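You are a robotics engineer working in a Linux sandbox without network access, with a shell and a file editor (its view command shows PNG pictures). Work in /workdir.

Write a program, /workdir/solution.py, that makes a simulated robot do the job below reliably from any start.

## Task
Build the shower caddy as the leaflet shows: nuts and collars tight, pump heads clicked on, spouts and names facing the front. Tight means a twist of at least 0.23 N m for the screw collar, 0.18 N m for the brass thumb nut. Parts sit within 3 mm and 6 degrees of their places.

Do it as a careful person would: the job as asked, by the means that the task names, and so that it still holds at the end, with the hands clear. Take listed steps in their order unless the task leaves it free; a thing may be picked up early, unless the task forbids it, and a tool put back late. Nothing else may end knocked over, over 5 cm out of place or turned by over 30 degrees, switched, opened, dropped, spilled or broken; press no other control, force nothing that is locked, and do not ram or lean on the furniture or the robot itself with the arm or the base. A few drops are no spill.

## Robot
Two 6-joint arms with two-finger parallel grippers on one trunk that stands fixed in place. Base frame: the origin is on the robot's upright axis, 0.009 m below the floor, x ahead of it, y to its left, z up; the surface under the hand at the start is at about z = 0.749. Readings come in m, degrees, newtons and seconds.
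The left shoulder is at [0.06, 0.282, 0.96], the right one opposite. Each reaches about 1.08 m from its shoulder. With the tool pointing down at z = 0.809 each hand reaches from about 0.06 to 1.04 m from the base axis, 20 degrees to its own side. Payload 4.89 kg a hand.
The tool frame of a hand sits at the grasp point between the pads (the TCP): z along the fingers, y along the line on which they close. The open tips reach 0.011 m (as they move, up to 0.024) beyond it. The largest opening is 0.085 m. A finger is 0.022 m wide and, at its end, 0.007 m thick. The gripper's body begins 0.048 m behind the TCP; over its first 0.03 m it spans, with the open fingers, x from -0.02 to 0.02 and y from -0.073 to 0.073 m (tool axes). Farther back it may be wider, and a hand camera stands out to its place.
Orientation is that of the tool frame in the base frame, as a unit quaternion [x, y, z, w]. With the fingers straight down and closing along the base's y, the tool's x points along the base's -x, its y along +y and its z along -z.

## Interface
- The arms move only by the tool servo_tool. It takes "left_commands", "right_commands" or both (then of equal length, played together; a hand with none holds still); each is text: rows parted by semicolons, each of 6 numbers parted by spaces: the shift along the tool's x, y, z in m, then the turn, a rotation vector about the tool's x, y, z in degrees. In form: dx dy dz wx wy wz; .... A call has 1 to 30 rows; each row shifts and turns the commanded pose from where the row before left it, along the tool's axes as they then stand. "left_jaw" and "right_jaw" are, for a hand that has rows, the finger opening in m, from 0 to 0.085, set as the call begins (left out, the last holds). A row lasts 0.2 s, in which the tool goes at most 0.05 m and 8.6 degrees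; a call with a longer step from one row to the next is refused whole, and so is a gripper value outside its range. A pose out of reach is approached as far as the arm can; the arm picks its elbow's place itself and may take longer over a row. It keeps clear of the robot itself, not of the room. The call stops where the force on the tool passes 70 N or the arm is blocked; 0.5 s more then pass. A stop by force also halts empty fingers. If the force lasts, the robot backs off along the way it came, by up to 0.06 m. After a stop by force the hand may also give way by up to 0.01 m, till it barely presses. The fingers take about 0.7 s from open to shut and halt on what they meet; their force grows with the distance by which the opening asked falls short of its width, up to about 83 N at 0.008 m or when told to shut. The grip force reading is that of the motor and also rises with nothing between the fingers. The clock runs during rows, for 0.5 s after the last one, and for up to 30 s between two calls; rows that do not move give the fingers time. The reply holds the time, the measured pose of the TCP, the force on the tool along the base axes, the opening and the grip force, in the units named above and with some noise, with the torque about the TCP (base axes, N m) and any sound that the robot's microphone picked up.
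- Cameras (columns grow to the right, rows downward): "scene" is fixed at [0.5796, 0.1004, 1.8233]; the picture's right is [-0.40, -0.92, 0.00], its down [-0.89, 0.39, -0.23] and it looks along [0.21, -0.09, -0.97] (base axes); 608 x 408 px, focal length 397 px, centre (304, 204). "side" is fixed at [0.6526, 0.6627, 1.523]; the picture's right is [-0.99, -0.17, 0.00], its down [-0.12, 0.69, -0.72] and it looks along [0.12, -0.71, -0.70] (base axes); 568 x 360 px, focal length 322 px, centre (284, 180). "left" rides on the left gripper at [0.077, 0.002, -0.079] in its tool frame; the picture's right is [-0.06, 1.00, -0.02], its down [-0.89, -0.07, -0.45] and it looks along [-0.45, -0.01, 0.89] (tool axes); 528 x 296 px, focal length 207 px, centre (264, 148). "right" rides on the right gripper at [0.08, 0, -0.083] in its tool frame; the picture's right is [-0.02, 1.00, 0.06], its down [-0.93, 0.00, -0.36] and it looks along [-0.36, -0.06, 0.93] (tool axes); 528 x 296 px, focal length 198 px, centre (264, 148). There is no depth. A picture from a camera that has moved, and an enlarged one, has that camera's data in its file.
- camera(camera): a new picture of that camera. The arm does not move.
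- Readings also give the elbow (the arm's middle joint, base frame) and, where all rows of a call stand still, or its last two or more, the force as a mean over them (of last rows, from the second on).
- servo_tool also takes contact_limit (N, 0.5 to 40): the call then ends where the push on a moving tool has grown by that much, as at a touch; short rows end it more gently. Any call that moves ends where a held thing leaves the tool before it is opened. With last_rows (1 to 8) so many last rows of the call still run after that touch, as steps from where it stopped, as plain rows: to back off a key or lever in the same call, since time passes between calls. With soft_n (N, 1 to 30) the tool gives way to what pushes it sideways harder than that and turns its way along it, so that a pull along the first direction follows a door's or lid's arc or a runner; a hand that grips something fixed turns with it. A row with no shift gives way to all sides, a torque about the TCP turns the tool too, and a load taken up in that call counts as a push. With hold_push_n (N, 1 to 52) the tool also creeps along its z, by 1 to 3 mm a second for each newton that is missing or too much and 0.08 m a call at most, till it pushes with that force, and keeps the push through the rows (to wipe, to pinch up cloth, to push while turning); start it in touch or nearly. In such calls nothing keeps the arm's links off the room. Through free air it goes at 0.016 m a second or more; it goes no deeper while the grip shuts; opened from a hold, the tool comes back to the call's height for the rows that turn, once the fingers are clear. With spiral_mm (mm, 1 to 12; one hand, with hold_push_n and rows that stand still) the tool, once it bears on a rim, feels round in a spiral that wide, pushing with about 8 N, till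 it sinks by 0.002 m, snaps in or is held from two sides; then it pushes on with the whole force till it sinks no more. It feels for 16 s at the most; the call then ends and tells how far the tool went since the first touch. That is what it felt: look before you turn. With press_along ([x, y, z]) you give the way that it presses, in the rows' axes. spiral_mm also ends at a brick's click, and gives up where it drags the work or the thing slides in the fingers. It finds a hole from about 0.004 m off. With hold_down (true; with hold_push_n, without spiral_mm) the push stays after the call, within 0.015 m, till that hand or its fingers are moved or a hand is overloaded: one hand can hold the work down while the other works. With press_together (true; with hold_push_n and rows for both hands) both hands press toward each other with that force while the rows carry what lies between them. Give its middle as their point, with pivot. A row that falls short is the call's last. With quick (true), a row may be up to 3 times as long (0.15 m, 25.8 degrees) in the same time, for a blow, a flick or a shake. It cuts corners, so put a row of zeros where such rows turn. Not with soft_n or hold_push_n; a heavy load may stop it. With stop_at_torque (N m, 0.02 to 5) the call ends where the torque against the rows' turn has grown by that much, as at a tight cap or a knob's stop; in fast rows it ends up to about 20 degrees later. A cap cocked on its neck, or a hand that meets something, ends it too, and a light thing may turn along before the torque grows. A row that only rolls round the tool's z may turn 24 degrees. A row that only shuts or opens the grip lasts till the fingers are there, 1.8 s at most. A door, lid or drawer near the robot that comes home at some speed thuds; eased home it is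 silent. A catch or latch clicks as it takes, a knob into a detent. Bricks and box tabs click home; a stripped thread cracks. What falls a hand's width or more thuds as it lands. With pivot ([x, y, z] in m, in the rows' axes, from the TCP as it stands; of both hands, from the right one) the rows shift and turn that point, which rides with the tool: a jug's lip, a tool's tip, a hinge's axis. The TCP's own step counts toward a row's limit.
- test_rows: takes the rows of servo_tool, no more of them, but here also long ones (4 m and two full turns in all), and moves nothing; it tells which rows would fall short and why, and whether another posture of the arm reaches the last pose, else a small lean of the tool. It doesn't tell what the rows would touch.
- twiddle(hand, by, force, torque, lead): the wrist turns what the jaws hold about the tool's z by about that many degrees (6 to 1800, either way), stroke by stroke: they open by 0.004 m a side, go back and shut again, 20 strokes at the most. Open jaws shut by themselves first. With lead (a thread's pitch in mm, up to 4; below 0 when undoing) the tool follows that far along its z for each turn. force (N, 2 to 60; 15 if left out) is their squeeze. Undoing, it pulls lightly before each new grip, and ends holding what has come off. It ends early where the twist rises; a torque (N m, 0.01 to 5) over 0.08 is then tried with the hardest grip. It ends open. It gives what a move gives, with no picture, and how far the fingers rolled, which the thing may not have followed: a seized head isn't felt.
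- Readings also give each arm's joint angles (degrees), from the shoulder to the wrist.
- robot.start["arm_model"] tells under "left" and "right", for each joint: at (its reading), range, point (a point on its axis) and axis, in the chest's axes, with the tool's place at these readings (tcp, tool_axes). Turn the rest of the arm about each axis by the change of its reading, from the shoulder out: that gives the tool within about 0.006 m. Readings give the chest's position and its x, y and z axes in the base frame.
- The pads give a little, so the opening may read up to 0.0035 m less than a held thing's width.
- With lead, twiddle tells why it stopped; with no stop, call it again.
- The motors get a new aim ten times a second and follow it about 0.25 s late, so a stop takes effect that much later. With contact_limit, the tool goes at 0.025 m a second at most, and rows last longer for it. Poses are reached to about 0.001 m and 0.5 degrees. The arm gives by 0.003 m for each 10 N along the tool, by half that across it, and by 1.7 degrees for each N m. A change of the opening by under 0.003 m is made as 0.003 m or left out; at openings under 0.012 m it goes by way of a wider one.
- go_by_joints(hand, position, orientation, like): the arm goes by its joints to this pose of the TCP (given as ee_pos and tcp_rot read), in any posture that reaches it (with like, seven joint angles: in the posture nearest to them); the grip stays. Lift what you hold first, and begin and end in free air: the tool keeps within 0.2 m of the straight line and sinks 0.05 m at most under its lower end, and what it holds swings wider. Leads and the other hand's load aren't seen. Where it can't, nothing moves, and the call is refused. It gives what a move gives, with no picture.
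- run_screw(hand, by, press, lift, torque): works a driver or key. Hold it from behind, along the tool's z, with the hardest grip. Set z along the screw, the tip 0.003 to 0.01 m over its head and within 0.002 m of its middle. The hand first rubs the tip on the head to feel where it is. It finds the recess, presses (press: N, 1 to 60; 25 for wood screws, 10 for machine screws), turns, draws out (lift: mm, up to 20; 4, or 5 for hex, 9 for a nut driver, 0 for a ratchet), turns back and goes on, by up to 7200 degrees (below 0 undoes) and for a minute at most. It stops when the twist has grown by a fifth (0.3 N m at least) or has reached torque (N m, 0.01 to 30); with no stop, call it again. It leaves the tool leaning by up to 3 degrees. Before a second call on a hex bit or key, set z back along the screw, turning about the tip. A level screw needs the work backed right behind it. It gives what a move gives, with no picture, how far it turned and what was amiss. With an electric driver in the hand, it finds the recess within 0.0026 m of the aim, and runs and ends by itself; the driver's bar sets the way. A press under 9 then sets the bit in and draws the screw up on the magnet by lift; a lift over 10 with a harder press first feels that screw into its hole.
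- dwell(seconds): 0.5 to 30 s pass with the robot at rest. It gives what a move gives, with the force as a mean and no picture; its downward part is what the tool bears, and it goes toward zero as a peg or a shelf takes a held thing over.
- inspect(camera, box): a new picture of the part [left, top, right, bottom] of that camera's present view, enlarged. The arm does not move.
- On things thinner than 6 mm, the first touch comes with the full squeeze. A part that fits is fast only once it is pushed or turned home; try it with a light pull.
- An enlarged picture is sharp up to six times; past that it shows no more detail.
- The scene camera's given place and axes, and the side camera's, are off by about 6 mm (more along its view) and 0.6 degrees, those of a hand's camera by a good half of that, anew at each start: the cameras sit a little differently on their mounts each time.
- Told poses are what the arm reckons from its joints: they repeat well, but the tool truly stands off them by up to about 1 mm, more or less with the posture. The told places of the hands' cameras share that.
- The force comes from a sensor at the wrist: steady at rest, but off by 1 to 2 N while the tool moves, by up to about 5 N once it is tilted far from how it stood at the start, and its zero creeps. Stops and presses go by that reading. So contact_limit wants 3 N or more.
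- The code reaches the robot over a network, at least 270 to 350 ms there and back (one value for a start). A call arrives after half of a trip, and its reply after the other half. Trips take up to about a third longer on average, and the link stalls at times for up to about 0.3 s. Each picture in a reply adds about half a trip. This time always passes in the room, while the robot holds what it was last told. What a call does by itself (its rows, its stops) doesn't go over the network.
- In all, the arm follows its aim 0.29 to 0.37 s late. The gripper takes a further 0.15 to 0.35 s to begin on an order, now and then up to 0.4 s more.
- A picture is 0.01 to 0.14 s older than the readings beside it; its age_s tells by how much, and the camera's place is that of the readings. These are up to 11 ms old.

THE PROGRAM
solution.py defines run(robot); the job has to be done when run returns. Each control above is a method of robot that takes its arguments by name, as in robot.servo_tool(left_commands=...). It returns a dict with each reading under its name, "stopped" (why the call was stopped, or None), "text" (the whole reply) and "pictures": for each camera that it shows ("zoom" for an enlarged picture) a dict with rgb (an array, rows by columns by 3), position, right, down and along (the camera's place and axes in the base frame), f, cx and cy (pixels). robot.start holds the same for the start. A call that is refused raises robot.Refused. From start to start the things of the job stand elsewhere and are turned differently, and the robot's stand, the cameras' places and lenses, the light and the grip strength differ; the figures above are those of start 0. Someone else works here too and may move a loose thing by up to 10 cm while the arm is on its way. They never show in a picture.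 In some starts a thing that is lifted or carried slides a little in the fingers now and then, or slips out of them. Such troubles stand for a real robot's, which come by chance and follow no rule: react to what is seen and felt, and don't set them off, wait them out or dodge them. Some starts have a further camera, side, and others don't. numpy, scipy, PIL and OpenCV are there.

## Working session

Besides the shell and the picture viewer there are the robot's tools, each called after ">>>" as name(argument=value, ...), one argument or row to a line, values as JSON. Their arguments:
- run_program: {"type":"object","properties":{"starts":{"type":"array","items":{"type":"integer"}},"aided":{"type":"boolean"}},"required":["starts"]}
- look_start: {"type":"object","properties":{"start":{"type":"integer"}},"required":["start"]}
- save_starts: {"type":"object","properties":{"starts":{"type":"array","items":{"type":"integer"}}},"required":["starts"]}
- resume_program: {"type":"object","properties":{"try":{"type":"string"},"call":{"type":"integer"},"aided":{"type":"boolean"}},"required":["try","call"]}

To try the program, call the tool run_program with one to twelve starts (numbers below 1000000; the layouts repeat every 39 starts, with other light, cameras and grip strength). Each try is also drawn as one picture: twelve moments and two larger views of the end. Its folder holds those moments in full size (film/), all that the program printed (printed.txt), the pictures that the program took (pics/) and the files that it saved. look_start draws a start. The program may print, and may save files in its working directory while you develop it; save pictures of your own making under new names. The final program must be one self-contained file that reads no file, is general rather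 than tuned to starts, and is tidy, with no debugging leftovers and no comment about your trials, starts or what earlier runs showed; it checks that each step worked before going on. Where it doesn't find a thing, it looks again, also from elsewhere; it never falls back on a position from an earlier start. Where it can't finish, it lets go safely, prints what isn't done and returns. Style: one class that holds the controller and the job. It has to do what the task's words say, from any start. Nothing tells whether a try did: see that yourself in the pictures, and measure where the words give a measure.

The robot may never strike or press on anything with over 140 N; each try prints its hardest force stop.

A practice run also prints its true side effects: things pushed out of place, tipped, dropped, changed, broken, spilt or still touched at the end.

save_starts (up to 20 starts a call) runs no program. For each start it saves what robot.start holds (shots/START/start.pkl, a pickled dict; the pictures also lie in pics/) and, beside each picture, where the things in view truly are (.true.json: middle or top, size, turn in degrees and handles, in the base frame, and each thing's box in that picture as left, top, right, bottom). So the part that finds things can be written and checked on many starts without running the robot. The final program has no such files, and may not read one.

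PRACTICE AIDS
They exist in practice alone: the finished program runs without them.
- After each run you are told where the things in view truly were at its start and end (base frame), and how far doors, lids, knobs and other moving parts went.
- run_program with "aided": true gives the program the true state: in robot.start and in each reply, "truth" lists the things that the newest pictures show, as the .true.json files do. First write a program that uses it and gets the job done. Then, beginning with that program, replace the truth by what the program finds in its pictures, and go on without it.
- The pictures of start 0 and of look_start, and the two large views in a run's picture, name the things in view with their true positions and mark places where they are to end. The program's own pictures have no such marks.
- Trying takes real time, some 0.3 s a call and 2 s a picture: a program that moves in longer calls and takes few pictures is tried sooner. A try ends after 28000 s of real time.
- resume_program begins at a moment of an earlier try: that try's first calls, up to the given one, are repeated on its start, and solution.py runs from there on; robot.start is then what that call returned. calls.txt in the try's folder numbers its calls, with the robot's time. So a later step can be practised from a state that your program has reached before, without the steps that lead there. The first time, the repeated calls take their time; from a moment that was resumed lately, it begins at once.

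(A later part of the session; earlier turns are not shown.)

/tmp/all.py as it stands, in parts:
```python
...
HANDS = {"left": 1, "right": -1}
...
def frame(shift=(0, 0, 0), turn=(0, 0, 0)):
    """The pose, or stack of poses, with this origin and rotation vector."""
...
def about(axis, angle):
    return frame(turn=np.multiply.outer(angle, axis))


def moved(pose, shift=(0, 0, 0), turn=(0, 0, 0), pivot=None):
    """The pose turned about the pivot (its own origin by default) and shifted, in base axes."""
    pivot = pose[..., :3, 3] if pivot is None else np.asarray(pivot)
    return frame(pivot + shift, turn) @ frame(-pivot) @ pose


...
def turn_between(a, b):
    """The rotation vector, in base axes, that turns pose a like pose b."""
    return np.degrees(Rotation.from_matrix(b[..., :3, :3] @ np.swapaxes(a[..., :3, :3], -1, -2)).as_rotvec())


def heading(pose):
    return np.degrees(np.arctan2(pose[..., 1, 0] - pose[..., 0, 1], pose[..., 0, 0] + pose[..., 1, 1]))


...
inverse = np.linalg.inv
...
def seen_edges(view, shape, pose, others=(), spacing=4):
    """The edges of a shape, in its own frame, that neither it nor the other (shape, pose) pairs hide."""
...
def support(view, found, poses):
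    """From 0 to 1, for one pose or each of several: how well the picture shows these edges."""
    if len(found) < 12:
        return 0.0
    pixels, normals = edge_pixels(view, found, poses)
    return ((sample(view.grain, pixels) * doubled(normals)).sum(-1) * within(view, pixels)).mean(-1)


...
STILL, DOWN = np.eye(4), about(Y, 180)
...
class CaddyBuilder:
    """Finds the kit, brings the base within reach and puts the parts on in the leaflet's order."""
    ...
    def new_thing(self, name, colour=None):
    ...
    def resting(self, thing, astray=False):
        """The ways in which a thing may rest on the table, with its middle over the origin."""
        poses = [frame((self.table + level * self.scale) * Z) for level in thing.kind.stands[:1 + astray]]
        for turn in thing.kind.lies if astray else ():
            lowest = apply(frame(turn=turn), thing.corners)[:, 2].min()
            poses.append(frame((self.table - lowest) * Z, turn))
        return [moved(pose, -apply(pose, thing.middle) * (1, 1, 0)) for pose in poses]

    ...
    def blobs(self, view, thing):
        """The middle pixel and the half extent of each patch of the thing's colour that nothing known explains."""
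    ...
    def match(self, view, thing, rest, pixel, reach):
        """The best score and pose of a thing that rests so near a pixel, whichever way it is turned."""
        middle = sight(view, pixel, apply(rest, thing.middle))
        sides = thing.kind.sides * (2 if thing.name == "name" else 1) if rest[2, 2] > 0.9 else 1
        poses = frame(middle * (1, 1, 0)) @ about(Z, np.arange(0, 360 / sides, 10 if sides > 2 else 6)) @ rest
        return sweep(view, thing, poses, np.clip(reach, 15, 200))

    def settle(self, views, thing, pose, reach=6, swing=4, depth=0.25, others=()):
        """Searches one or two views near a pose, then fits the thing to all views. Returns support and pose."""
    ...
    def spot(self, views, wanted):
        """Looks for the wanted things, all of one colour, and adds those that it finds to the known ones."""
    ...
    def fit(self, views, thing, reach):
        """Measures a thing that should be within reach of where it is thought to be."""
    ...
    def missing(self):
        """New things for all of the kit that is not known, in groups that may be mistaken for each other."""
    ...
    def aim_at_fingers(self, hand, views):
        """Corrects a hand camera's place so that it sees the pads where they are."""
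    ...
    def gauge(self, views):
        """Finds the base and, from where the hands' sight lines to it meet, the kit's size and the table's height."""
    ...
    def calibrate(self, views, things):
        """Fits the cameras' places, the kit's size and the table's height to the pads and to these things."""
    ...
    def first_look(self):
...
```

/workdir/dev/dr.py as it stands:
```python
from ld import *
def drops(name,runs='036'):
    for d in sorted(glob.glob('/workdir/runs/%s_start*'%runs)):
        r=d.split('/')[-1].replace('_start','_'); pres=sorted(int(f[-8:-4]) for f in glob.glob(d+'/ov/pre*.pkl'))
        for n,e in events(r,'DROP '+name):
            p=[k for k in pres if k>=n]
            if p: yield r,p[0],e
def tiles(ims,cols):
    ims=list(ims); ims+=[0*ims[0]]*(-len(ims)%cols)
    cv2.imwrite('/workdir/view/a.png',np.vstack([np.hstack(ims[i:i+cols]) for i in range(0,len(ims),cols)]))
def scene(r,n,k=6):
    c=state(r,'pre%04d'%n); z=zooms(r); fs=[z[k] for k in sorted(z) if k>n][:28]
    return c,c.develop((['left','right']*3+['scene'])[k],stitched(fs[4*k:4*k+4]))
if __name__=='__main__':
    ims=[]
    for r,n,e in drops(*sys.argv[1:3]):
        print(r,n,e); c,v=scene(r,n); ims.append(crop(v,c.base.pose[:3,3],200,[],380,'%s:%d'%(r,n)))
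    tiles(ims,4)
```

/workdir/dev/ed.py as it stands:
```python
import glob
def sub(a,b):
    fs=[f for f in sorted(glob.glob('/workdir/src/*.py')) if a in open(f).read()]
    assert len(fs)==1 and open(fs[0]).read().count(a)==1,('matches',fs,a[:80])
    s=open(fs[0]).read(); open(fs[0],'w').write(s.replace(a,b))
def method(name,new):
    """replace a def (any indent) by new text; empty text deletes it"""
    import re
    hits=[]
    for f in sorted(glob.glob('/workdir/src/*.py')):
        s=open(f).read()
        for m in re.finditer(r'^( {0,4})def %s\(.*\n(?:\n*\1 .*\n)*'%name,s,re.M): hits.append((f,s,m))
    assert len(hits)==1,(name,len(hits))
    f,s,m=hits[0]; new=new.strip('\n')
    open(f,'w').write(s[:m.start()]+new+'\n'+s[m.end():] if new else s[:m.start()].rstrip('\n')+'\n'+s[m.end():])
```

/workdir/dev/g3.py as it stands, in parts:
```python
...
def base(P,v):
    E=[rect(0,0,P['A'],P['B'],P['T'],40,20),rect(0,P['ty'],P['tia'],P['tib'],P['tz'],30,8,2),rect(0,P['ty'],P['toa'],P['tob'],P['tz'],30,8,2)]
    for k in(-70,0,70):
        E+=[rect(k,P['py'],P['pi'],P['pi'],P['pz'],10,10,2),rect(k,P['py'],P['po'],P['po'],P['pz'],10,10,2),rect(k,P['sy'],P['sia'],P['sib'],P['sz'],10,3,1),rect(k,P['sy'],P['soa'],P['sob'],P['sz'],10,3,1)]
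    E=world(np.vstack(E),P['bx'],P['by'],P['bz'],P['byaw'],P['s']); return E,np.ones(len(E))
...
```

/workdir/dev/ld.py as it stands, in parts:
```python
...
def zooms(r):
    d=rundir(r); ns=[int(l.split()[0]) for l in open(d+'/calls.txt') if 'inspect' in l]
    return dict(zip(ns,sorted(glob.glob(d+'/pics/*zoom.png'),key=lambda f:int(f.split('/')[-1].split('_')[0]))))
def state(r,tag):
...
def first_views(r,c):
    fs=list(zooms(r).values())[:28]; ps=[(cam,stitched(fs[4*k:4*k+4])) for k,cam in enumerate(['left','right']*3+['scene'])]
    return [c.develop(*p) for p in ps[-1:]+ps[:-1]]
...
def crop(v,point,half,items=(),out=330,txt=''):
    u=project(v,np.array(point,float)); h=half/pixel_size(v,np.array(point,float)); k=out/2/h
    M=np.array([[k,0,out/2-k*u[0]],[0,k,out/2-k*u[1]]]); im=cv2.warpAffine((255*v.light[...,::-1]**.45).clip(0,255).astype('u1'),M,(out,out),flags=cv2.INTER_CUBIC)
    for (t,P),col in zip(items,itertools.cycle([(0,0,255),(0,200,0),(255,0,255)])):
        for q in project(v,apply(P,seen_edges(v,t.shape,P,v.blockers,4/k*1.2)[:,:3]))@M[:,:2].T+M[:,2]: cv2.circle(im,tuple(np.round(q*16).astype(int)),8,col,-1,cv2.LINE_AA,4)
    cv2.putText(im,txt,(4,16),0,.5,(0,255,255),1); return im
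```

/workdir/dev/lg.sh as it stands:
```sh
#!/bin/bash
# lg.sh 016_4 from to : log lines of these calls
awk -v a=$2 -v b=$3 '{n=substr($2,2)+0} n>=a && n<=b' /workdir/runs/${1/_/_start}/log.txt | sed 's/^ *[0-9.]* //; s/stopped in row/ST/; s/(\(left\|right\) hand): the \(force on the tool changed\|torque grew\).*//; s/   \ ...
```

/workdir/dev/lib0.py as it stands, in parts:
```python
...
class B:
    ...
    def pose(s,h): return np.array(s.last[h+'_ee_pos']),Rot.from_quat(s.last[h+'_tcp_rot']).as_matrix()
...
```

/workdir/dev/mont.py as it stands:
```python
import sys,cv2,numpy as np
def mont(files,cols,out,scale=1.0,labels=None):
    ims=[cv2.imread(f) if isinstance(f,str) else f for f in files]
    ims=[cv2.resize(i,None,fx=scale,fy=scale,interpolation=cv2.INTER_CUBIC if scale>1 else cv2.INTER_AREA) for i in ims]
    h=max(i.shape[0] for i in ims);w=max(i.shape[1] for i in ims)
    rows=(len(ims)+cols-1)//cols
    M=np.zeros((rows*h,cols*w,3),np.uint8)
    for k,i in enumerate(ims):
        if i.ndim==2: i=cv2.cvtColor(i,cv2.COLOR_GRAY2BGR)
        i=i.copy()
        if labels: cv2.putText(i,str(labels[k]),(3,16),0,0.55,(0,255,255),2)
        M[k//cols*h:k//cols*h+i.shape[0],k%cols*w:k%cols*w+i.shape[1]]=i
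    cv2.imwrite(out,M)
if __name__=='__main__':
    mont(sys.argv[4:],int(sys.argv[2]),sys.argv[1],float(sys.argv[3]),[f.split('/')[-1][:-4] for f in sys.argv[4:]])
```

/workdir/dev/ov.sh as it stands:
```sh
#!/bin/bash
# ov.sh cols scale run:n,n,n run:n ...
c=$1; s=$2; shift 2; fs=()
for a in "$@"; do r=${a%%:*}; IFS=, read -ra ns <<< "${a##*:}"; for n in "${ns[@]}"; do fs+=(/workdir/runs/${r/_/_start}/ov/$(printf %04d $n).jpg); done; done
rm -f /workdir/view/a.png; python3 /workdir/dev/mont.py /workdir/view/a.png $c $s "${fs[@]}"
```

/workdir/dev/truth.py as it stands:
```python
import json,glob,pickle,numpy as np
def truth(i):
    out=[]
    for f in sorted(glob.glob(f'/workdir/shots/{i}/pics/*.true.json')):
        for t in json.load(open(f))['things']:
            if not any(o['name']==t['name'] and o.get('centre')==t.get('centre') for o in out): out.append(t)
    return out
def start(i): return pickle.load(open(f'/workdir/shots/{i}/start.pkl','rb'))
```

View /workdir/view/a.png

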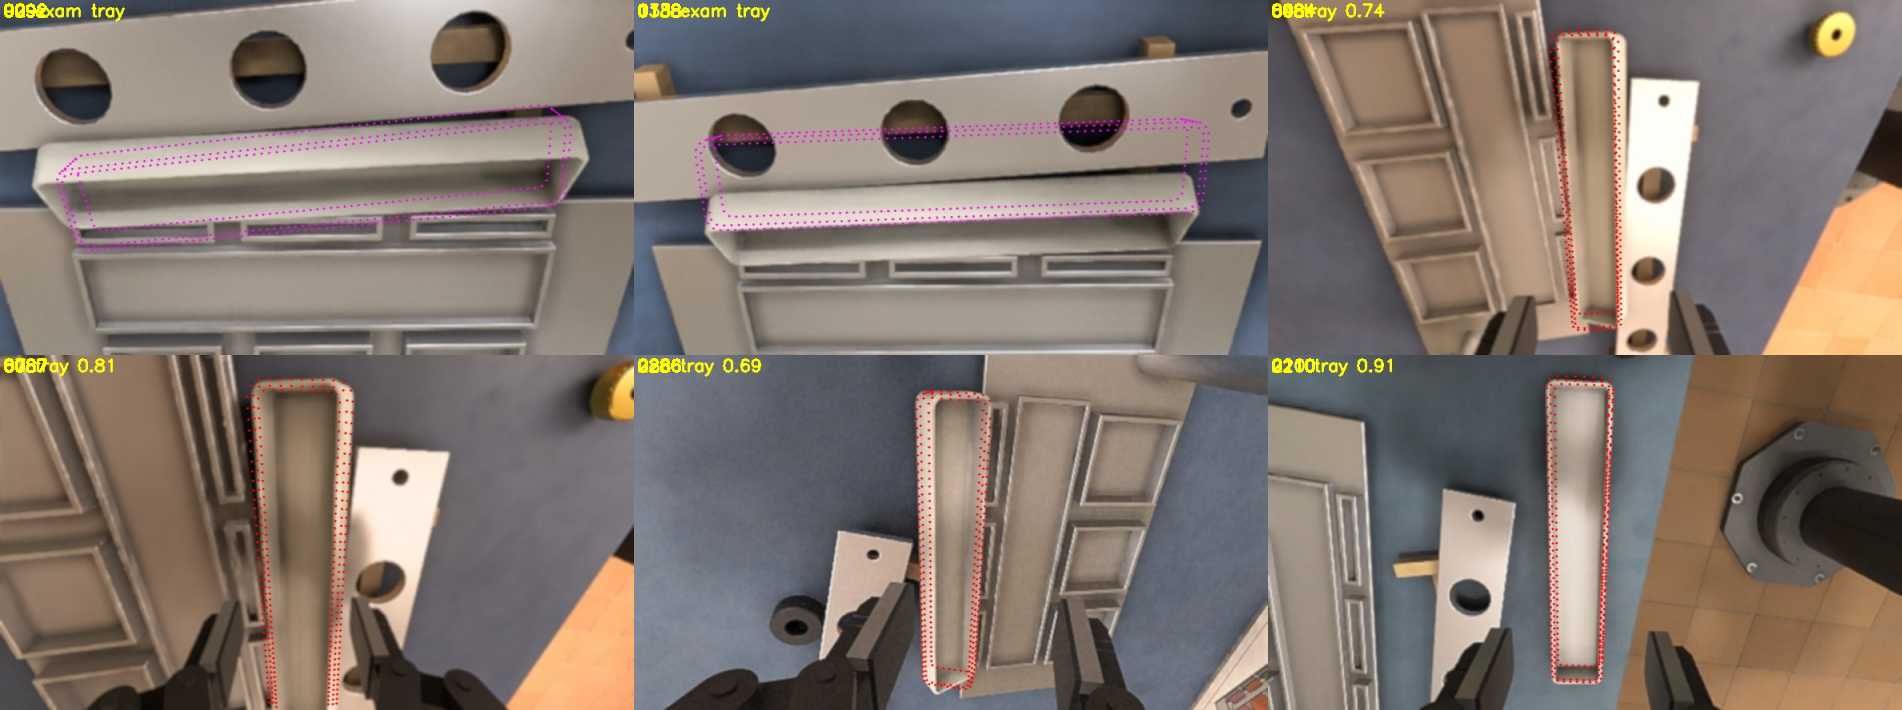

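```bash
cd /workdir/dev; cat > t29.py <<'E'
from ld import *
import ld
r=sys.argv[1]; n=int(r.split('_')[1])
c=CaddyBuilder(Record(start=start(n))); views=first_views(r,c)
for hand in HANDS: c.aim_at_fingers(hand,[v for v in views if v.camera==hand]); print(hand,c.fix[hand][:3,3],turn_between(STILL,c.fix[hand]))
os_=c.settle
def sp(vs,t,p,*a,**k):
    f=os_(vs,t,p,*a,**k); print('  settle',t.name,vs[0].camera,a,'%.2f'%f[0],f[1][:3,3],'%.1f'%heading(f[1]),'scale %.3f'%c.scale); return f
c.settle=sp
c.gauge(views); print('gauge',c.scale,c.table,c.base.pose[:3,3]); c.settle=os_
c.calibrate(views,c.things); print('cal',c.scale,c.table,c.base.pose[:3,3])
for name in ("plate","tray"): c.spot(views,[c.new_thing(name)])
c.calibrate(views,c.things); print('cal',c.scale,c.table,c.base.pose[:3,3])
for h in HANDS: print(h,c.fix[h][:3,3],turn_between(STILL,c.fix[h]))
print([(k,v) for k,v in truth(n).items() if 'base' in k] if isinstance(truth(n),dict) else [t for t in truth(n) if 'base' in str(t)][:1])
from dr import tiles
tiles([crop(v,c.base.pose[:3,3],170,[(t,t.pose) for t in c.things],380,v.camera) for v in views],4)
E
python3 t29.py 036_104 | cut -c1-400
```

```text
left [2.29 1.59 0.91] [ 0.11 -0.12 -0.24]
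right [ 2.41  1.9  -6.14] [-0.01  0.08 -0.04]
  settle base scene (12,) 0.79 [845.63 -31.39 743.37] -97.1 scale 1.060
  settle base scene (12,) 0.43 [847.05 -31.95 740.51] 82.9 scale 1.060
  settle base scene (12,) 0.59 [844.38 -25.18 742.2 ] -97.1 scale 1.060
  settle base scene (12,) 0.36 [846.   -32.18 746.3 ] 83.0 scale 1.060
  settle base scene (12,) 0.79 [845.44 -31.25 744.01] -97.1 scale 1.060
  settle base scene (12,) 0.43 [847.73 -32.23 738.39] 82.9 scale 1.060
  settle base scene (35, 2, 20) 0.79 [846.28 -31.93 741.  ] -97.1 scale 1.003
  settle base left (35, 2, 20) 0.80 [840.3  -43.13 744.77] -96.9 scale 1.003
  settle base right (35, 2, 20) 0.80 [839.37 -42.12 746.55] -96.9 scale 1.003
  settle base left (35, 2, 20) 0.34 [844.09 -52.7  736.85] -95.5 scale 1.003
  settle base right (35, 2, 20) 0.29 [851.9  -35.39 739.64] -100.4 scale 1.003
  settle base left (35, 2, 20) 0.65 [843.81 -53.89 740.71] -97.0 scale 1.003
  settle base right (35, 2, 20) 0.53 [848.7   -1.27 740.94] -97.9 scale 1.003
gauge 0.9594662293935009 762.1469055581424 [829.13 -33.49 762.15]
cal 0.968821091493895 761.4908725326259 [830.91 -35.02 761.49]
cal 0.9706621150143903 761.3111771988594 [831.27 -35.44 761.31]
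left [2.38 1.48 0.95] [ 0.03 -0.16 -0.23]
right [ 2.78  1.77 -6.05] [-0.1  -0.04  0.08]
[{'name': 'caddy base', 'centre': [0.841, -0.042, 0.812], 'size': [0.286, 0.133, 0.131], 'yaw': -97.0, 'tilt': 0, 'foot_top_z': [0.746, 0.877], 'box': [68, 186, 226, 268]}]
```

View /workdir/view/a.png

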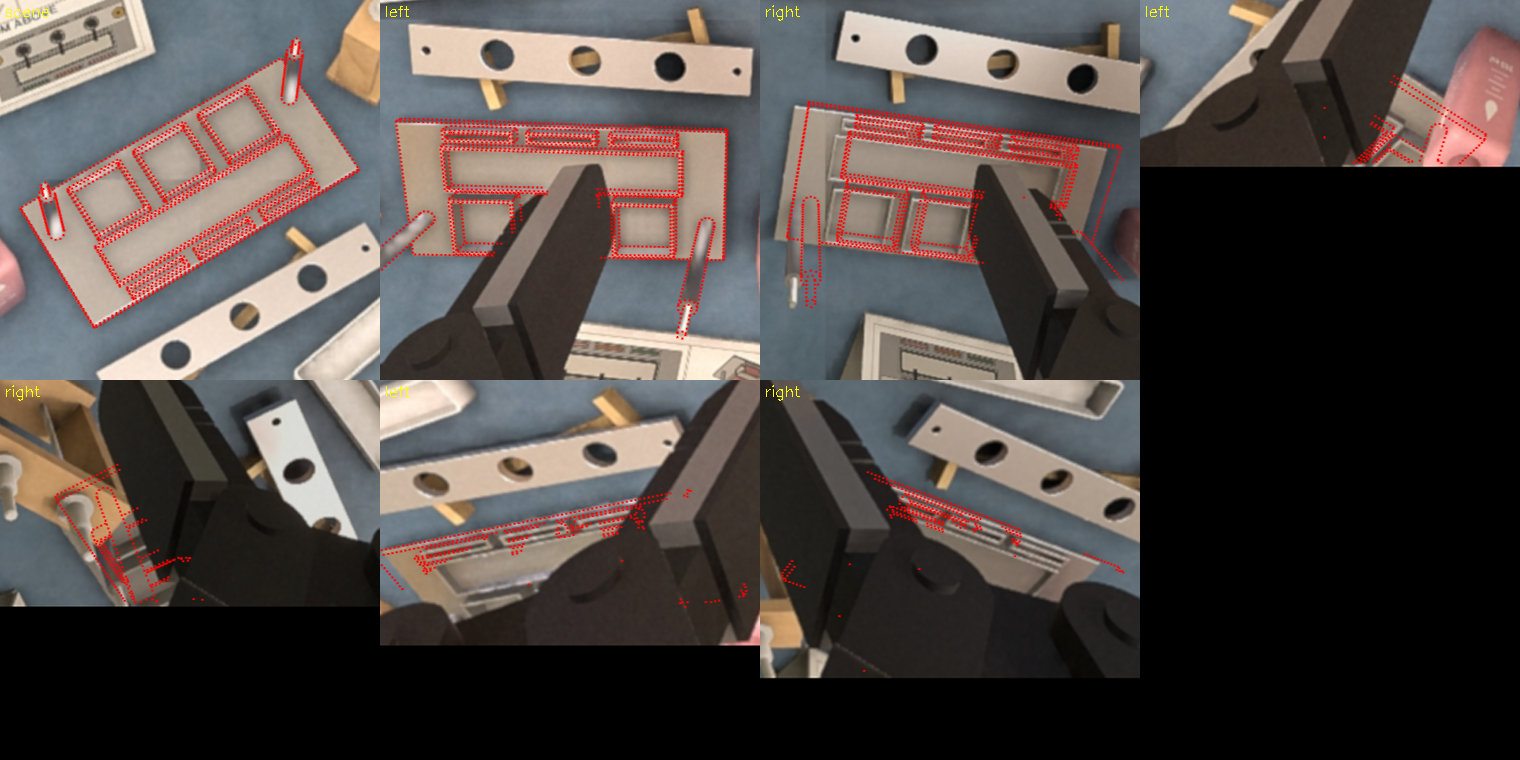

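```bash
cd /workdir/dev; cat > p31.py <<'E'
from ed import *
method('gauge','''    def find_base(self, views):
        """The base's pose, with the kit's size set so that it stands on the table at the height assumed."""
        for view in views:
            guesses = []
            for self.scale in (0.94, 1.0, 1.06):
                base = self.new_thing("base")
                for pixel, reach in self.blobs(view, base):
                    score, pose = self.match(view, base, self.resting(base)[0], pixel, reach)
                    guesses += [(score, self.scale, base, pose @ about(Z, turn)) for turn in (0, 180)]
            fits = [(*self.settle([view], base, pose, 12, depth=20), scale)
                    for _, scale, base, pose in sorted(guesses, key=lambda guess: -guess[0])[:6]]
            clear, pose, self.scale = max(fits, key=lambda fit: fit[0], default=(0, None, 1.0))
            if clear > 0.4:
                ray = (pose - view.pose)[:3, 3]
                growth = (self.table - pose[2, 3]) / ray[2]
                self.scale *= 1 + growth
                return moved(pose, growth * ray)
        raise RuntimeError("the base is not to be seen")

    def gauge(self, views):
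        """Finds the base and, from where the hands' sight lines to it meet, the kit's size and the table's height."""
        rough, base = self.find_base(views), self.new_thing("base")
        scene, *sights = (Record(view=view, eye=view.pose[:3, 3], pose=self.settle([view], base, rough, 35, 2, 20)[1],
                                 edges=seen_edges(view, base.shape, rough, view.blockers)) for view in views)
        meetings = []
        for two in itertools.permutations(sights, 2):
            system = np.vstack([np.c_[np.eye(3), each.eye - each.pose[:3, 3]] for each in two])
            *where, stretch = np.linalg.lstsq(system, np.concatenate([each.eye for each in two]), rcond=None)[0]
            pose = frame(where, heading(two[0].pose) * Z)
            shown = sum(len(each.edges) * support(each.view, each.edges, pose @ np.diag([stretch] * 3 + [1]))
                        for each in sights)
            meetings.append((shown * (abs(stretch - 1) < 0.08), pose, stretch))
        _, pose, stretch = max(meetings, key=lambda meeting: meeting[0])
        self.scale, self.table = self.scale * stretch, pose[2, 3]
        self.base = self.new_thing("base")
        self.base.pose, self.things = pose, [self.base]
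        scene.view.pose = moved(scene.view.pose, pose[:3, 3] - scene.eye - (scene.pose[:3, 3] - scene.eye) * stretch)
        self.fix["scene"] = inverse(scene.view.told) @ scene.view.pose
''')
E
python3 p31.py; cat fl.py | cut -c1-260; ls -d ../runs/0{2[5-9],3[0-6]}_start*/calls.txt | wc -l
```

```text
# offline first look on saved runs: fl.py 018_7 ...  (writes /tmp/cN.pkl), compares with the truth
from ld import *
import multiprocessing as mp
def go(r):
    i=int(r.split('_')[1]); c0=state(r,'first'); c=CaddyBuilder(Record(start=start(i%39))); c.lens,c.mount,c.reading=c0.lens,c0.mount,c0.reading
    c.review=lambda:0; c.survey=lambda:first_views(r,c); t0=time.process_time(); c.first_look()
    pickle.dump({k:getattr(c,k) for k in ('scale','table','floor','things','base')},open('/tmp/c%d.pkl'%i,'wb'))
    ch=['%s@%.0f,%.0f(%.0f)'%(t.name,*t.pose[:2,3],d) for t in c.things for d in [min([length((t.pose-o.pose)[:3,3]) for o in c0.known(t.name,t.colour)]+[999])] if d>3]
    return '%s cpu%.0f s%.4f missing %s weak %s changed %s'%(r,time.process_time()-t0,c.scale,[t.name for g in c.missing() for t in g],['%s %.2f'%(t.name,t.clear) for t in c.things if getattr(t,'clear',1)<.56],ch)
if __name__=='__main__':
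    for o in mp.Pool(2).imap(go,sys.argv[1:]): print(o,flush=True)
55
```

```bash
cd /workdir/dev; cat > fl2.py <<'E'
from ld import *
import multiprocessing as mp
def go(r):
    i=int(r.split('_')[1]); c0=state(r,'first'); c=CaddyBuilder(Record(start=start(i%39))); c.lens,c.mount,c.reading=c0.lens,c0.mount,dict(c0.reading,left_finger_gap=.0851,right_finger_gap=.0851)
    c.review=lambda:0; c.survey=lambda:first_views(r,c); t0=time.process_time(); c.first_look()
    T=[t for t in truth(i%39) if t['name']=='caddy base'][0]
    return '%s table %+.1f (was %+.1f) scale %+.3f xy %s missing %s'%(r,c.table-1000*T['foot_top_z'][0],c0.table-1000*T['foot_top_z'][0],c.scale-T['size'][0]/.284,(c.base.pose[:2,3]-1000*np.array(T['centre'][:2])).round(1),[t.name for g in c.missing() for t in g])
if __name__=='__main__':
    for o in mp.Pool(2).imap(go,sys.argv[1:]): print(o,flush=True)
E
R=$(ls -d ../runs/0{28,3[0-6]}_start*/calls.txt | sed 's|../runs/||; s|/calls.txt||; s|_start|_|' | grep -v "^03[12]" | sort -t_ -k2,2n -u); echo $R | wc -w; nohup python3 fl2.py $R > /tmp/fl2.txt 2>&1 &
sleep 570; cat /tmp/fl2.txt
```

```text
39
028_6 table -0.8 (was -0.9) scale +0.002 xy [-0.4 -0.7] missing []
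028_18 table -0.4 (was -0.3) scale +0.001 xy [0.2 0.7] missing []
028_19 table -0.5 (was -0.2) scale -0.001 xy [-0.6 -0.4] missing []
028_24 table -2.9 (was -2.7) scale +0.001 xy [ 0.4 -1.2] missing []
028_25 table -0.9 (was -0.9) scale +0.002 xy [-0.2 -0.1] missing []
030_28 table -0.4 (was -0.2) scale -0.001 xy [0.4 0.9] missing []
030_31 table -0.4 (was -0.2) scale -0.003 xy [-1.8  0.7] missing []
030_32 table +0.2 (was +0.4) scale -0.003 xy [-0.3 -0.2] missing []
030_34 table -0.1 (was -0.2) scale +0.001 xy [1.2 1.1] missing []
030_35 table -0.0 (was +0.4) scale -0.002 xy [ 0.2 -0.7] missing []
030_37 table -1.3 (was -1.1) scale +0.001 xy [-0.8  0.4] missing []
030_38 table -0.3 (was -0.4) scale -0.000 xy [-0.8  0.9] missing []
028_48 table -1.2 (was -1.2) scale +0.001 xy [-0.1  0.2] missing []
028_69 table -2.0 (was -2.0) scale +0.002 xy [0.8 0.8] missing []
028_72 table +0.9 (was +1.2) scale +0.000 xy [0.3 0.2] missing []
033_78 table +0.3 (was +0.6) scale -0.001 xy [1.  0.1] missing []
033_79 table -0.7 (was -0.6) scale +0.001 xy [-0.6 -1.4] missing []
033_80 table +0.0 (was +0.2) scale -0.000 xy [0.  0.4] missing []
033_81 table +0.3 (was +0.3) scale -0.001 xy [0.7 0.5] missing []
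033_82 table -0.6 (was -0.7) scale -0.000 xy [-0.6  0.7] missing []
033_83 table +0.3 (was +0.3) scale -0.003 xy [-0.4 -0.3] missing []
034_85 table -0.4 (was -0.2) scale -0.000 xy [-1.2  0.7] missing []
034_94 table -0.9 (was -0.6) scale -0.000 xy [ 0.7 -0.1] missing []
036_103 table +0.1 (was +0.2) scale -0.001 xy [0.3 0.7] missing []
036_104 table +0.1 (was +10.4) scale -0.001 xy [-0.4 -0.2] missing []
036_105 table +0.6 (was +0.9) scale -0.000 xy [-0.5 -0.1] missing []
036_112 table +0.1 (was +0.0) scale +0.001 xy [0.3 0.3] missing []
036_118 table -1.7 (was -1.7) scale +0.001 xy [-1.1  0.1] missing []
035_124 table -0.8 (was -0.7) scale -0.000 xy [-0.6 -0.2] missing []
035_128 table +0.0 (was +0.3) scale -0.000 xy [ 0.6 -0.5] missing []
035_129 table +1.4 (was +1.7) scale -0.003 xy [ 0.9 -0.2] missing []
035_130 table +1.8 (was +1.9) scale -0.001 xy [0.9 0.9] missing []
035_131 table +1.0 (was +1.0) scale +0.000 xy [ 0.1 -0.2] missing []
035_132 table -2.6 (was -2.3) scale +0.003 xy [-0.2 -0.4] missing []
036_133 table -0.5 (was -0.5) scale -0.003 xy [-1.3 -0. ] missing []
035_134 table -0.1 (was -0.0) scale +0.000 xy [-0.6  0.8] missing []
035_137 table +0.1 (was +0.3) scale -0.001 xy [-0.5 -0.4] missing []
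036_138 table -0.3 (was -0.2) scale -0.002 xy [-1.  1.] missing []
036_139 table -0.2 (was +0.0) scale +0.000 xy [0.7 0.8] missing []
```

```bash
cd /workdir/dev; cat > t30.py <<'E'
from dr import *
ims=[]
for nm in ('plate','bottle'):
    for r,n,e in drops(nm):
        if r=='036_104': continue
        print(r,n,e); c,v=scene(r,n); ims.append(crop(v,c.base.pose[:3,3],200 if nm=='plate' else 260,[],300,'%s:%d'%(r,n)))
tiles(ims,5)
E
python3 t30.py
```

```text
036_103 1372 DROP plate [727.5 111.  762.2] h90.2 t0.3
036_105 232 DROP plate [ 842.7 -105.2  893.4] h-86.3 t0.2
036_112 582 DROP plate [719.  -37.5 817.4] h32.4 t0.2
036_118 533 DROP plate [787.8 -12.  830.5] h-81.6 t0.6
036_133 674 DROP plate [833.7 132.6 892.1] h-82.5 t0.4
036_138 523 DROP plate [870.  101.5 836.8] h-79.4 t0.4
036_139 246 DROP plate [822.3 -59.3 884.3] h-80.8 t0.2
036_103 267 DROP bottle [873.  489.2 785.3] h-54.1 t0.3
036_105 111 DROP bottle [826.2  50.2 783.7] h-111.8 t1.1
036_112 259 DROP bottle [890.8  51.3 874.4] h-102.3 t0.1
036_118 271 DROP bottle [788.7  25.1 763.6] h-78.6 t0.2
036_133 211 DROP bottle [781.8 392.6 773. ] h-68.7 t0.2
036_138 399 DROP bottle [721.4 424.9 764.5] h-86.5 t0.1
036_139 124 DROP bottle [804.1  24.  781.7] h-84.3 t0.3
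```

View /workdir/view/a.png

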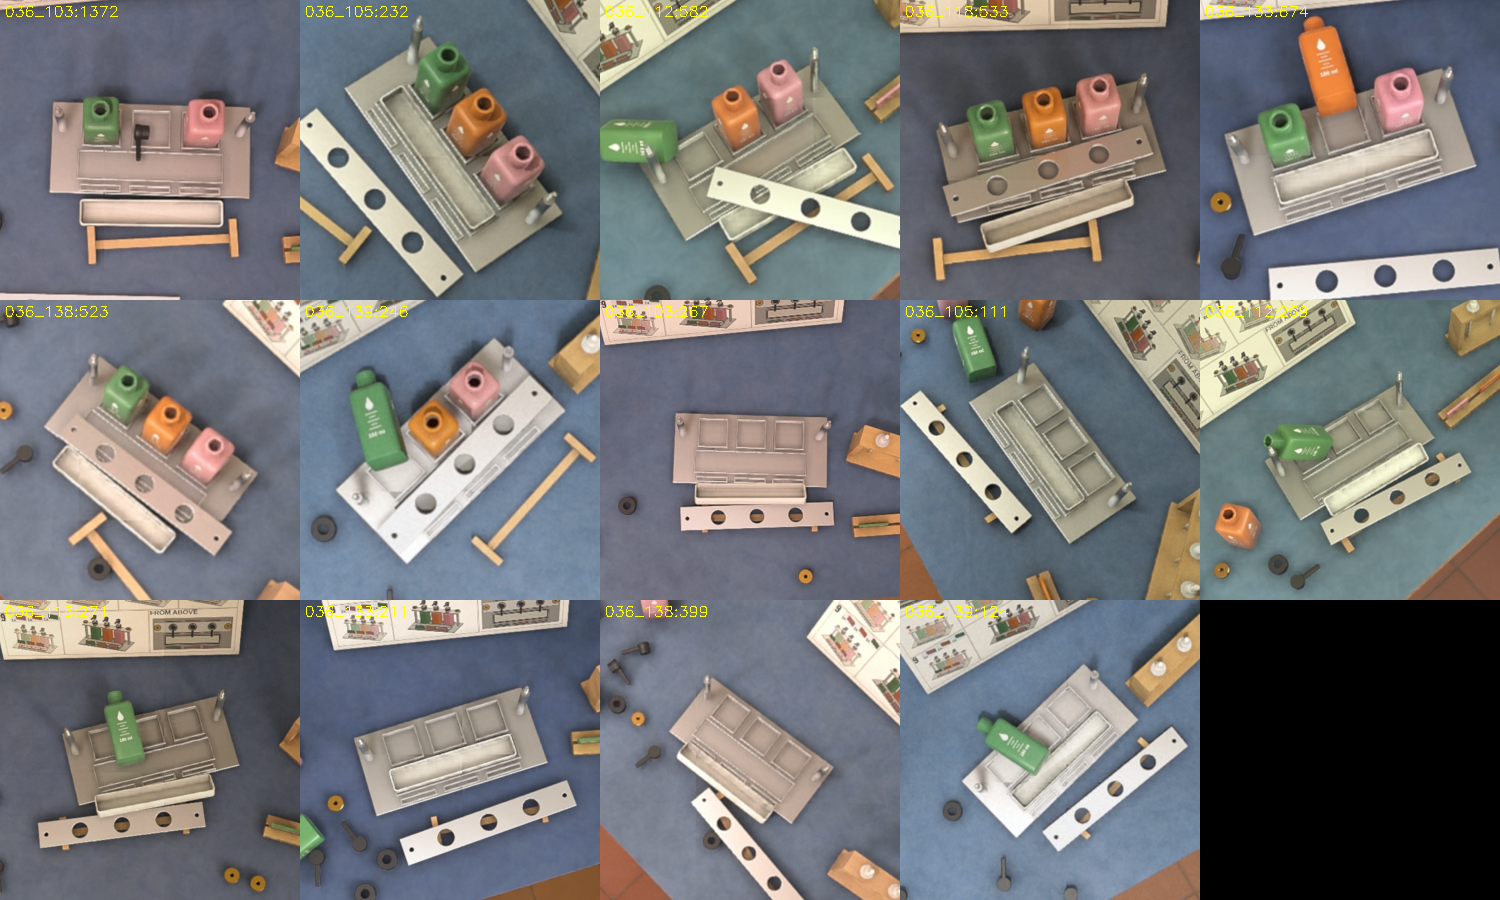

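```bash
cd /workdir/dev; f(){ awk "/$2/{f=1} /$3/{f=0} f" ../runs/036_start$1/log.txt | grep -E "DROP|EXAM|HOVER|fit bottle|!!!|SEEK|STOP|STEP" | sed 's/^ *[0-9.]* //; s/  */ /g; s/moved.*//; s/real.*//; s/RuntimeError//; s/ at \[.*//' | cut -c1-130; }; f 139 "DROP bottle" "DROP plate"; echo; f 133 "STEP bottle orange" "DROP plate" | tail -22
```

```text
#121 DROP bottle [804.1 24. 781.7] h-84.3 t0.3
#122 !!! insert ('the bottle has slipped out of the fingers')
#160 EXAM bottle [854.1 -14.9 792.2] h115.3 t95.7 -> bottle 0.63 [853.9 -15.7 790.4] h116.1 t94.1 [160, 158]
#160 == STEP bottle green [-70. 28. 6.] 
#160 STOP [ 648. -123.5 765.8] h180.0 t90.0
#160 HOVER bottle green [853.9 -15.7 790.4] h116.1 t94.1 left tilt 35 closing 180 180
#164 fit bottle green 0.81 [853.5 -13.9 787.6] h115.1 t93.2 
#173 HOVER bottle green [ 648. -123.5 765.8] h180.0 t90.0 right tilt -40 closing 0 180
#178 fit bottle green 0.73 [ 649.5 -123.1 766. ] h-179.8 t90.5 
#193 SEEK True [-0.3 0. 1.6] [-0.1 0. -0. ]
#198 fit bottle green 0.78 [882.2 37.7 748.4] h-78.6 t0.1 
#198 == STEP bottle orange [ 0. 28. 6.] 
#198 HOVER bottle orange [1006.4 228.1 740.5] h78.1 t0.0 left tilt -30 closing 0 180
#203 fit bottle orange 0.86 [1005.6 228.2 741.5] h78.2 t0.1 
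#213 SEEK True [-0.3 -1. 1.3] [-0.1 0.1 -0. ]
#218 fit bottle orange 0.71 [897.2 -34.6 748.7] h-78.8 t0.1 
#218 == STEP bottle pink [70. 28. 6.] 
#218 HOVER bottle pink [739.7 387.8 741.7] h40.3 t0.0 left tilt -35 closing 60 150
#222 fit bottle pink 0.79 [740.3 387.4 740.7] h39.9 t0.0 
#229 SEEK True [-0.2 -0.2 0.3] [-0.2 0.1 0.2]
#234 fit bottle pink 0.71 [ 911.9 -106. 748.1] h-79.1 t0.1 
#234 == STEP plate None [ 0. 28. 106.] 
#234 HOVER plate light [751.6 -94.7 752.8] h96.3 t0.1 left tilt 35 closing 90 270

#628 == STEP bottle orange [ 0. 28. 6.] 
#628 HOVER bottle orange [878.7 528.5 735.7] h5.3 t0.1 left tilt -5 closing 90 180
#632 fit bottle orange 0.89 [880. 528.1 735.2] h6.4 t0.1 
#641 SEEK True [0.2 0.2 0.9] [ 0.1 0. -0.1]
#646 fit bottle orange 0.84 [895.1 143.8 743.6] h-83.2 t0.2 
#646 == STEP bottle pink [70. 28. 6.] 
#646 HOVER bottle pink [898.1 427.9 735.9] h34.6 t0.0 left tilt -15 closing 90 180
#650 fit bottle pink 0.90 [899.3 427. 736.6] h31.8 t0.1 
#657 SEEK True [-0.3 0.6 1.5] [ 0.2 -0.1 0.3]
#662 fit bottle pink 0.83 [904.8 69.2 743.7] h-83.0 t0.2 
#662 == STEP plate None [ 0. 28. 106.] 
#662 HOVER plate light [735.4 100.1 748. ] h102.2 t0.0 left tilt -10 closing 270 90
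```

```bash
cd /workdir/dev; f(){ awk "/$2/{f=1} /$3/{f=0} f" ../runs/036_start$1/log.txt | grep -E "DROP|EXAM|HOVER|fit bottle|!!!|SEEK|STOP|STEP" | sed 's/^ *[0-9.]* //; s/  */ /g; s/moved.*//; s/real.*//; s/RuntimeError//; s/ at \[.*//' | cut -c1-130; }; f 103 "DROP bottle" "DROP plate" | grep -v "EXAM tray" | head -24; ls ../runs/036_start103/ov/pre*
```

```text
#264 DROP bottle [873. 489.2 785.3] h-54.1 t0.3
#265 !!! insert ('the bottle has slipped out of the fingers')
#323 EXAM bottle [863.2 492. 753.8] h-88.8 t86.4 -> bottle 0.81 [863. 491.2 754.9] h-90.2 t86.5 [323, 321]
#323 == STEP bottle green [-70. 28. 6.] 
#323 HOVER bottle green [863. 491.2 754.9] h-90.2 t86.5 left tilt -35 closing 0 180
#328 fit bottle green 0.77 [863.4 491.7 755.9] h-90.5 t87.2 
#338 SEEK True [0.1 0.3 0.7] [ 0.2 0.1 -0.3]
#343 fit bottle green 0.74 [950.8 104.1 739.9] h-88.6 t0.2 
#343 == STEP bottle orange [ 0. 28. 6.] 
#343 HOVER bottle orange [879.9 367.8 732.3] h51.9 t0.1 left tilt -25 closing 0 180
#347 fit bottle orange 0.88 [878.7 367.8 734.1] h51.5 t0.1 
#385 SEEK False [-0.5 -0.1 24.1] [ 0.4 0.2 -1.1]
#420 SEEK False [-0.1 -0.1 24. ] [-0.3 -0.2 -1.2]
#455 SEEK False [ 0.1 -1.6 23.4] [-0.1 0. -0.1]
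#455 !!! insert ('the bottle does not go in')
#507 EXAM head [836.6 36.7 759.3] h-166.6 t90.3 -> None [507, 505]
#512 EXAM head [941.4 43.3 749.3] h-84.5 t86.6 -> head 0.55 [940.1 42.6 749.1] h-77.0 t85.1 [512, 510]
#512 == STEP bottle orange [ 0. 28. 6.] 
#512 HOVER bottle orange [877.8 366.8 734.1] h-128.4 t0.5 left tilt -25 closing 270 180
#518 fit bottle orange 0.86 [880.2 365.9 733.7] h-126.7 t0.4 
#554 SEEK False [-1. -0.4 24.2] [-0.1 0.3 2.6]
#587 SEEK False [ 0.8 -0.1 24. ] [-0.1 0.4 -2. ]
#620 SEEK False [ 0. -2.7 23.6] [-0.5 -0.1 0.2]
#620 !!! insert ('the bottle does not go in')
../runs/036_start103/ov/pre0056.pkl
../runs/036_start103/ov/pre0098.pkl
../runs/036_start103/ov/pre0144.pkl
../runs/036_start103/ov/pre0176.pkl
../runs/036_start103/ov/pre0218.pkl
../runs/036_start103/ov/pre0267.pkl
../runs/036_start103/ov/pre0463.pkl
../runs/036_start103/ov/pre0628.pkl
../runs/036_start103/ov/pre0778.pkl
../runs/036_start103/ov/pre0924.pkl
../runs/036_start103/ov/pre1070.pkl
../runs/036_start103/ov/pre1244.pkl
../runs/036_start103/ov/pre1286.pkl
../runs/036_start103/ov/pre1328.pkl
../runs/036_start103/ov/pre1372.pkl
../runs/036_start103/ov/pre1439.pkl
../runs/036_start103/ov/pre1523.pkl
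../runs/036_start103/ov/pre1598.pkl
../runs/036_start103/ov/pre1670.pkl
../runs/036_start103/ov/pre1736.pkl
../runs/036_start103/ov/pre1794.pkl
../runs/036_start103/ov/pre1920.pkl
../runs/036_start103/ov/pre1962.pkl
../runs/036_start103/ov/pre2004.pkl
../runs/036_start103/ov/pre2055.pkl
../runs/036_start103/ov/pre2093.pkl
```

```bash
cd /workdir/dev; ./ov.sh 3 0.7 036_103:328,333,335,343 036_112:$(grep EXAM ../runs/036_start112/log.txt | grep bottle | head -2 | sed 's/.*\[\([0-9]*\), [0-9]*\]/\1/' | paste -sd,); grep "EXAM bottle" ../runs/036_start112/log.txt | head -4 | cut -c1-150
```

```text
 519.6 #300 EXAM bottle [841.3 -11.8 815.5] h145.3 t90.5 -> None [300, 298]
 529.4 #304 EXAM bottle [900.8  43.1 735.8] h68.7 t4.1 -> None [304, 302]
 599.5 #342 EXAM bottle [903.9  51.2 818.5] h-23.6 t111.7 -> None [342, 340]
 725.2 #412 EXAM bottle [902.3  50.5 821.3] h-22.1 t115.3 -> None [412, 410][ WARN:0@0.008] global loadsave.cpp:275 findDecoder imread_('/workdir/runs/036_start103/ov/0333.jpg'): can't open/read file: check file path/integrity
[ WARN:0@0.008] global loadsave.cpp:275 findDecoder imread_('/workdir/runs/036_start103/ov/0335.jpg'): can't open/read file: check file path/integrity
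Traceback (most recent call last):
  File "/workdir/dev/mont.py", line 15, in <module>
    mont(sys.argv[4:],int(sys.argv[2]),sys.argv[1],float(sys.argv[3]),[f.split('/')[-1][:-4] for f in sys.argv[4:]])
    ~~~~^^^^^^^^^^^^^^^^^^^^^^^^^^^^^^^^^^^^^^^^^^^^^^^^^^^^^^^^^^^^^^^^^^^^^^^^^^^^^^^^^^^^^^^^^^^^^^^^^^^^^^^^^^^^
  File "/workdir/dev/mont.py", line 4, in mont
    ims=[cv2.resize(i,None,fx=scale,fy=scale,interpolation=cv2.INTER_CUBIC if scale>1 else cv2.INTER_AREA) for i in ims]
         ~~~~~~~~~~^^^^^^^^^^^^^^^^^^^^^^^^^^^^^^^^^^^^^^^^^^^^^^^^^^^^^^^^^^^^^^^^^^^^^^^^^^^^^^^^^^^^^^^
cv2.error: OpenCV(4.12.0) /io/opencv/modules/imgproc/src/resize.cpp:4208: error: (-215:Assertion failed) !ssize.empty() in function 'resize'
```

View /workdir/view/a.png

```text
The path /workdir/view/a.png does not exist. Please provide a valid path.
```

```bash
cd /workdir/dev; ./lg.sh 036_103 329 337 130 | grep -v "feel"; cat > t31.py <<'E'
from dr import *
ims=[]
for r,ns in (('036_103',(323,328,333,334,335,336,343)),('036_112',(340,342))):
    z=zooms(r)
    for n in ns:
        if n in z: im=cv2.resize(cv2.imread(z[n]),(480,270)); cv2.putText(im,'%s:%d'%(r,n),(4,16),0,.5,(0,255,255),1); ims.append(im)
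tiles(ims,4)
E
python3 t31.py
```

```text
#329 l 4 [740.5 491. 787.6] F [-0.8 -1. -2.9] T 0.13 -0.43 0.11 gap 36.4 0 e118 s164
#330 l 5 conta=6 [740.6 491.4 770.1] F [1.3 -0.2 1.2] T 0.22 -0.35 0.13 gap 36.4 0 e117 s164
#331 l 1 left_=0.0164 [740.5 491.3 768.8] F [1.5 -1.1 0.9] T 0.14 -0.34 0.14 gap 20.0 46 e117 s164
#332 l 30 [945.5 46.2 890.4] F [-0.7 -1.1 -1.9] T 0.16 -0.25 0.07 gap 20.0 46 e49 s14
#333 l 1 [945.9 46.4 883.3] F [-0.2 -0.8 -2.2] T 0.12 -0.19 0.07 gap 20.0 46 e49 s14
#335 l 4 [945.1 105.5 881.7] F [0.3 -0.9 -2.3] T 0.12 -0.18 0.04 gap 20.0 47 e57 s11
#336 grip bottle 0.68 foot [-0.8 0.2 0.4] [0.1 -0.4 0.2]
#336 fit base light 0.80 [925.3 39.5 732.9] h-90.2 t0.2 moved [-0.4 -0.8 0.7] [0. 0. 0.2] [336, 334]
#337 l 1 [944.6 105.8 876.2] F [-0.4 -0.4 -1.8] T 0.07 -0.2 0.05 gap 20.0 46 e57 s11
```

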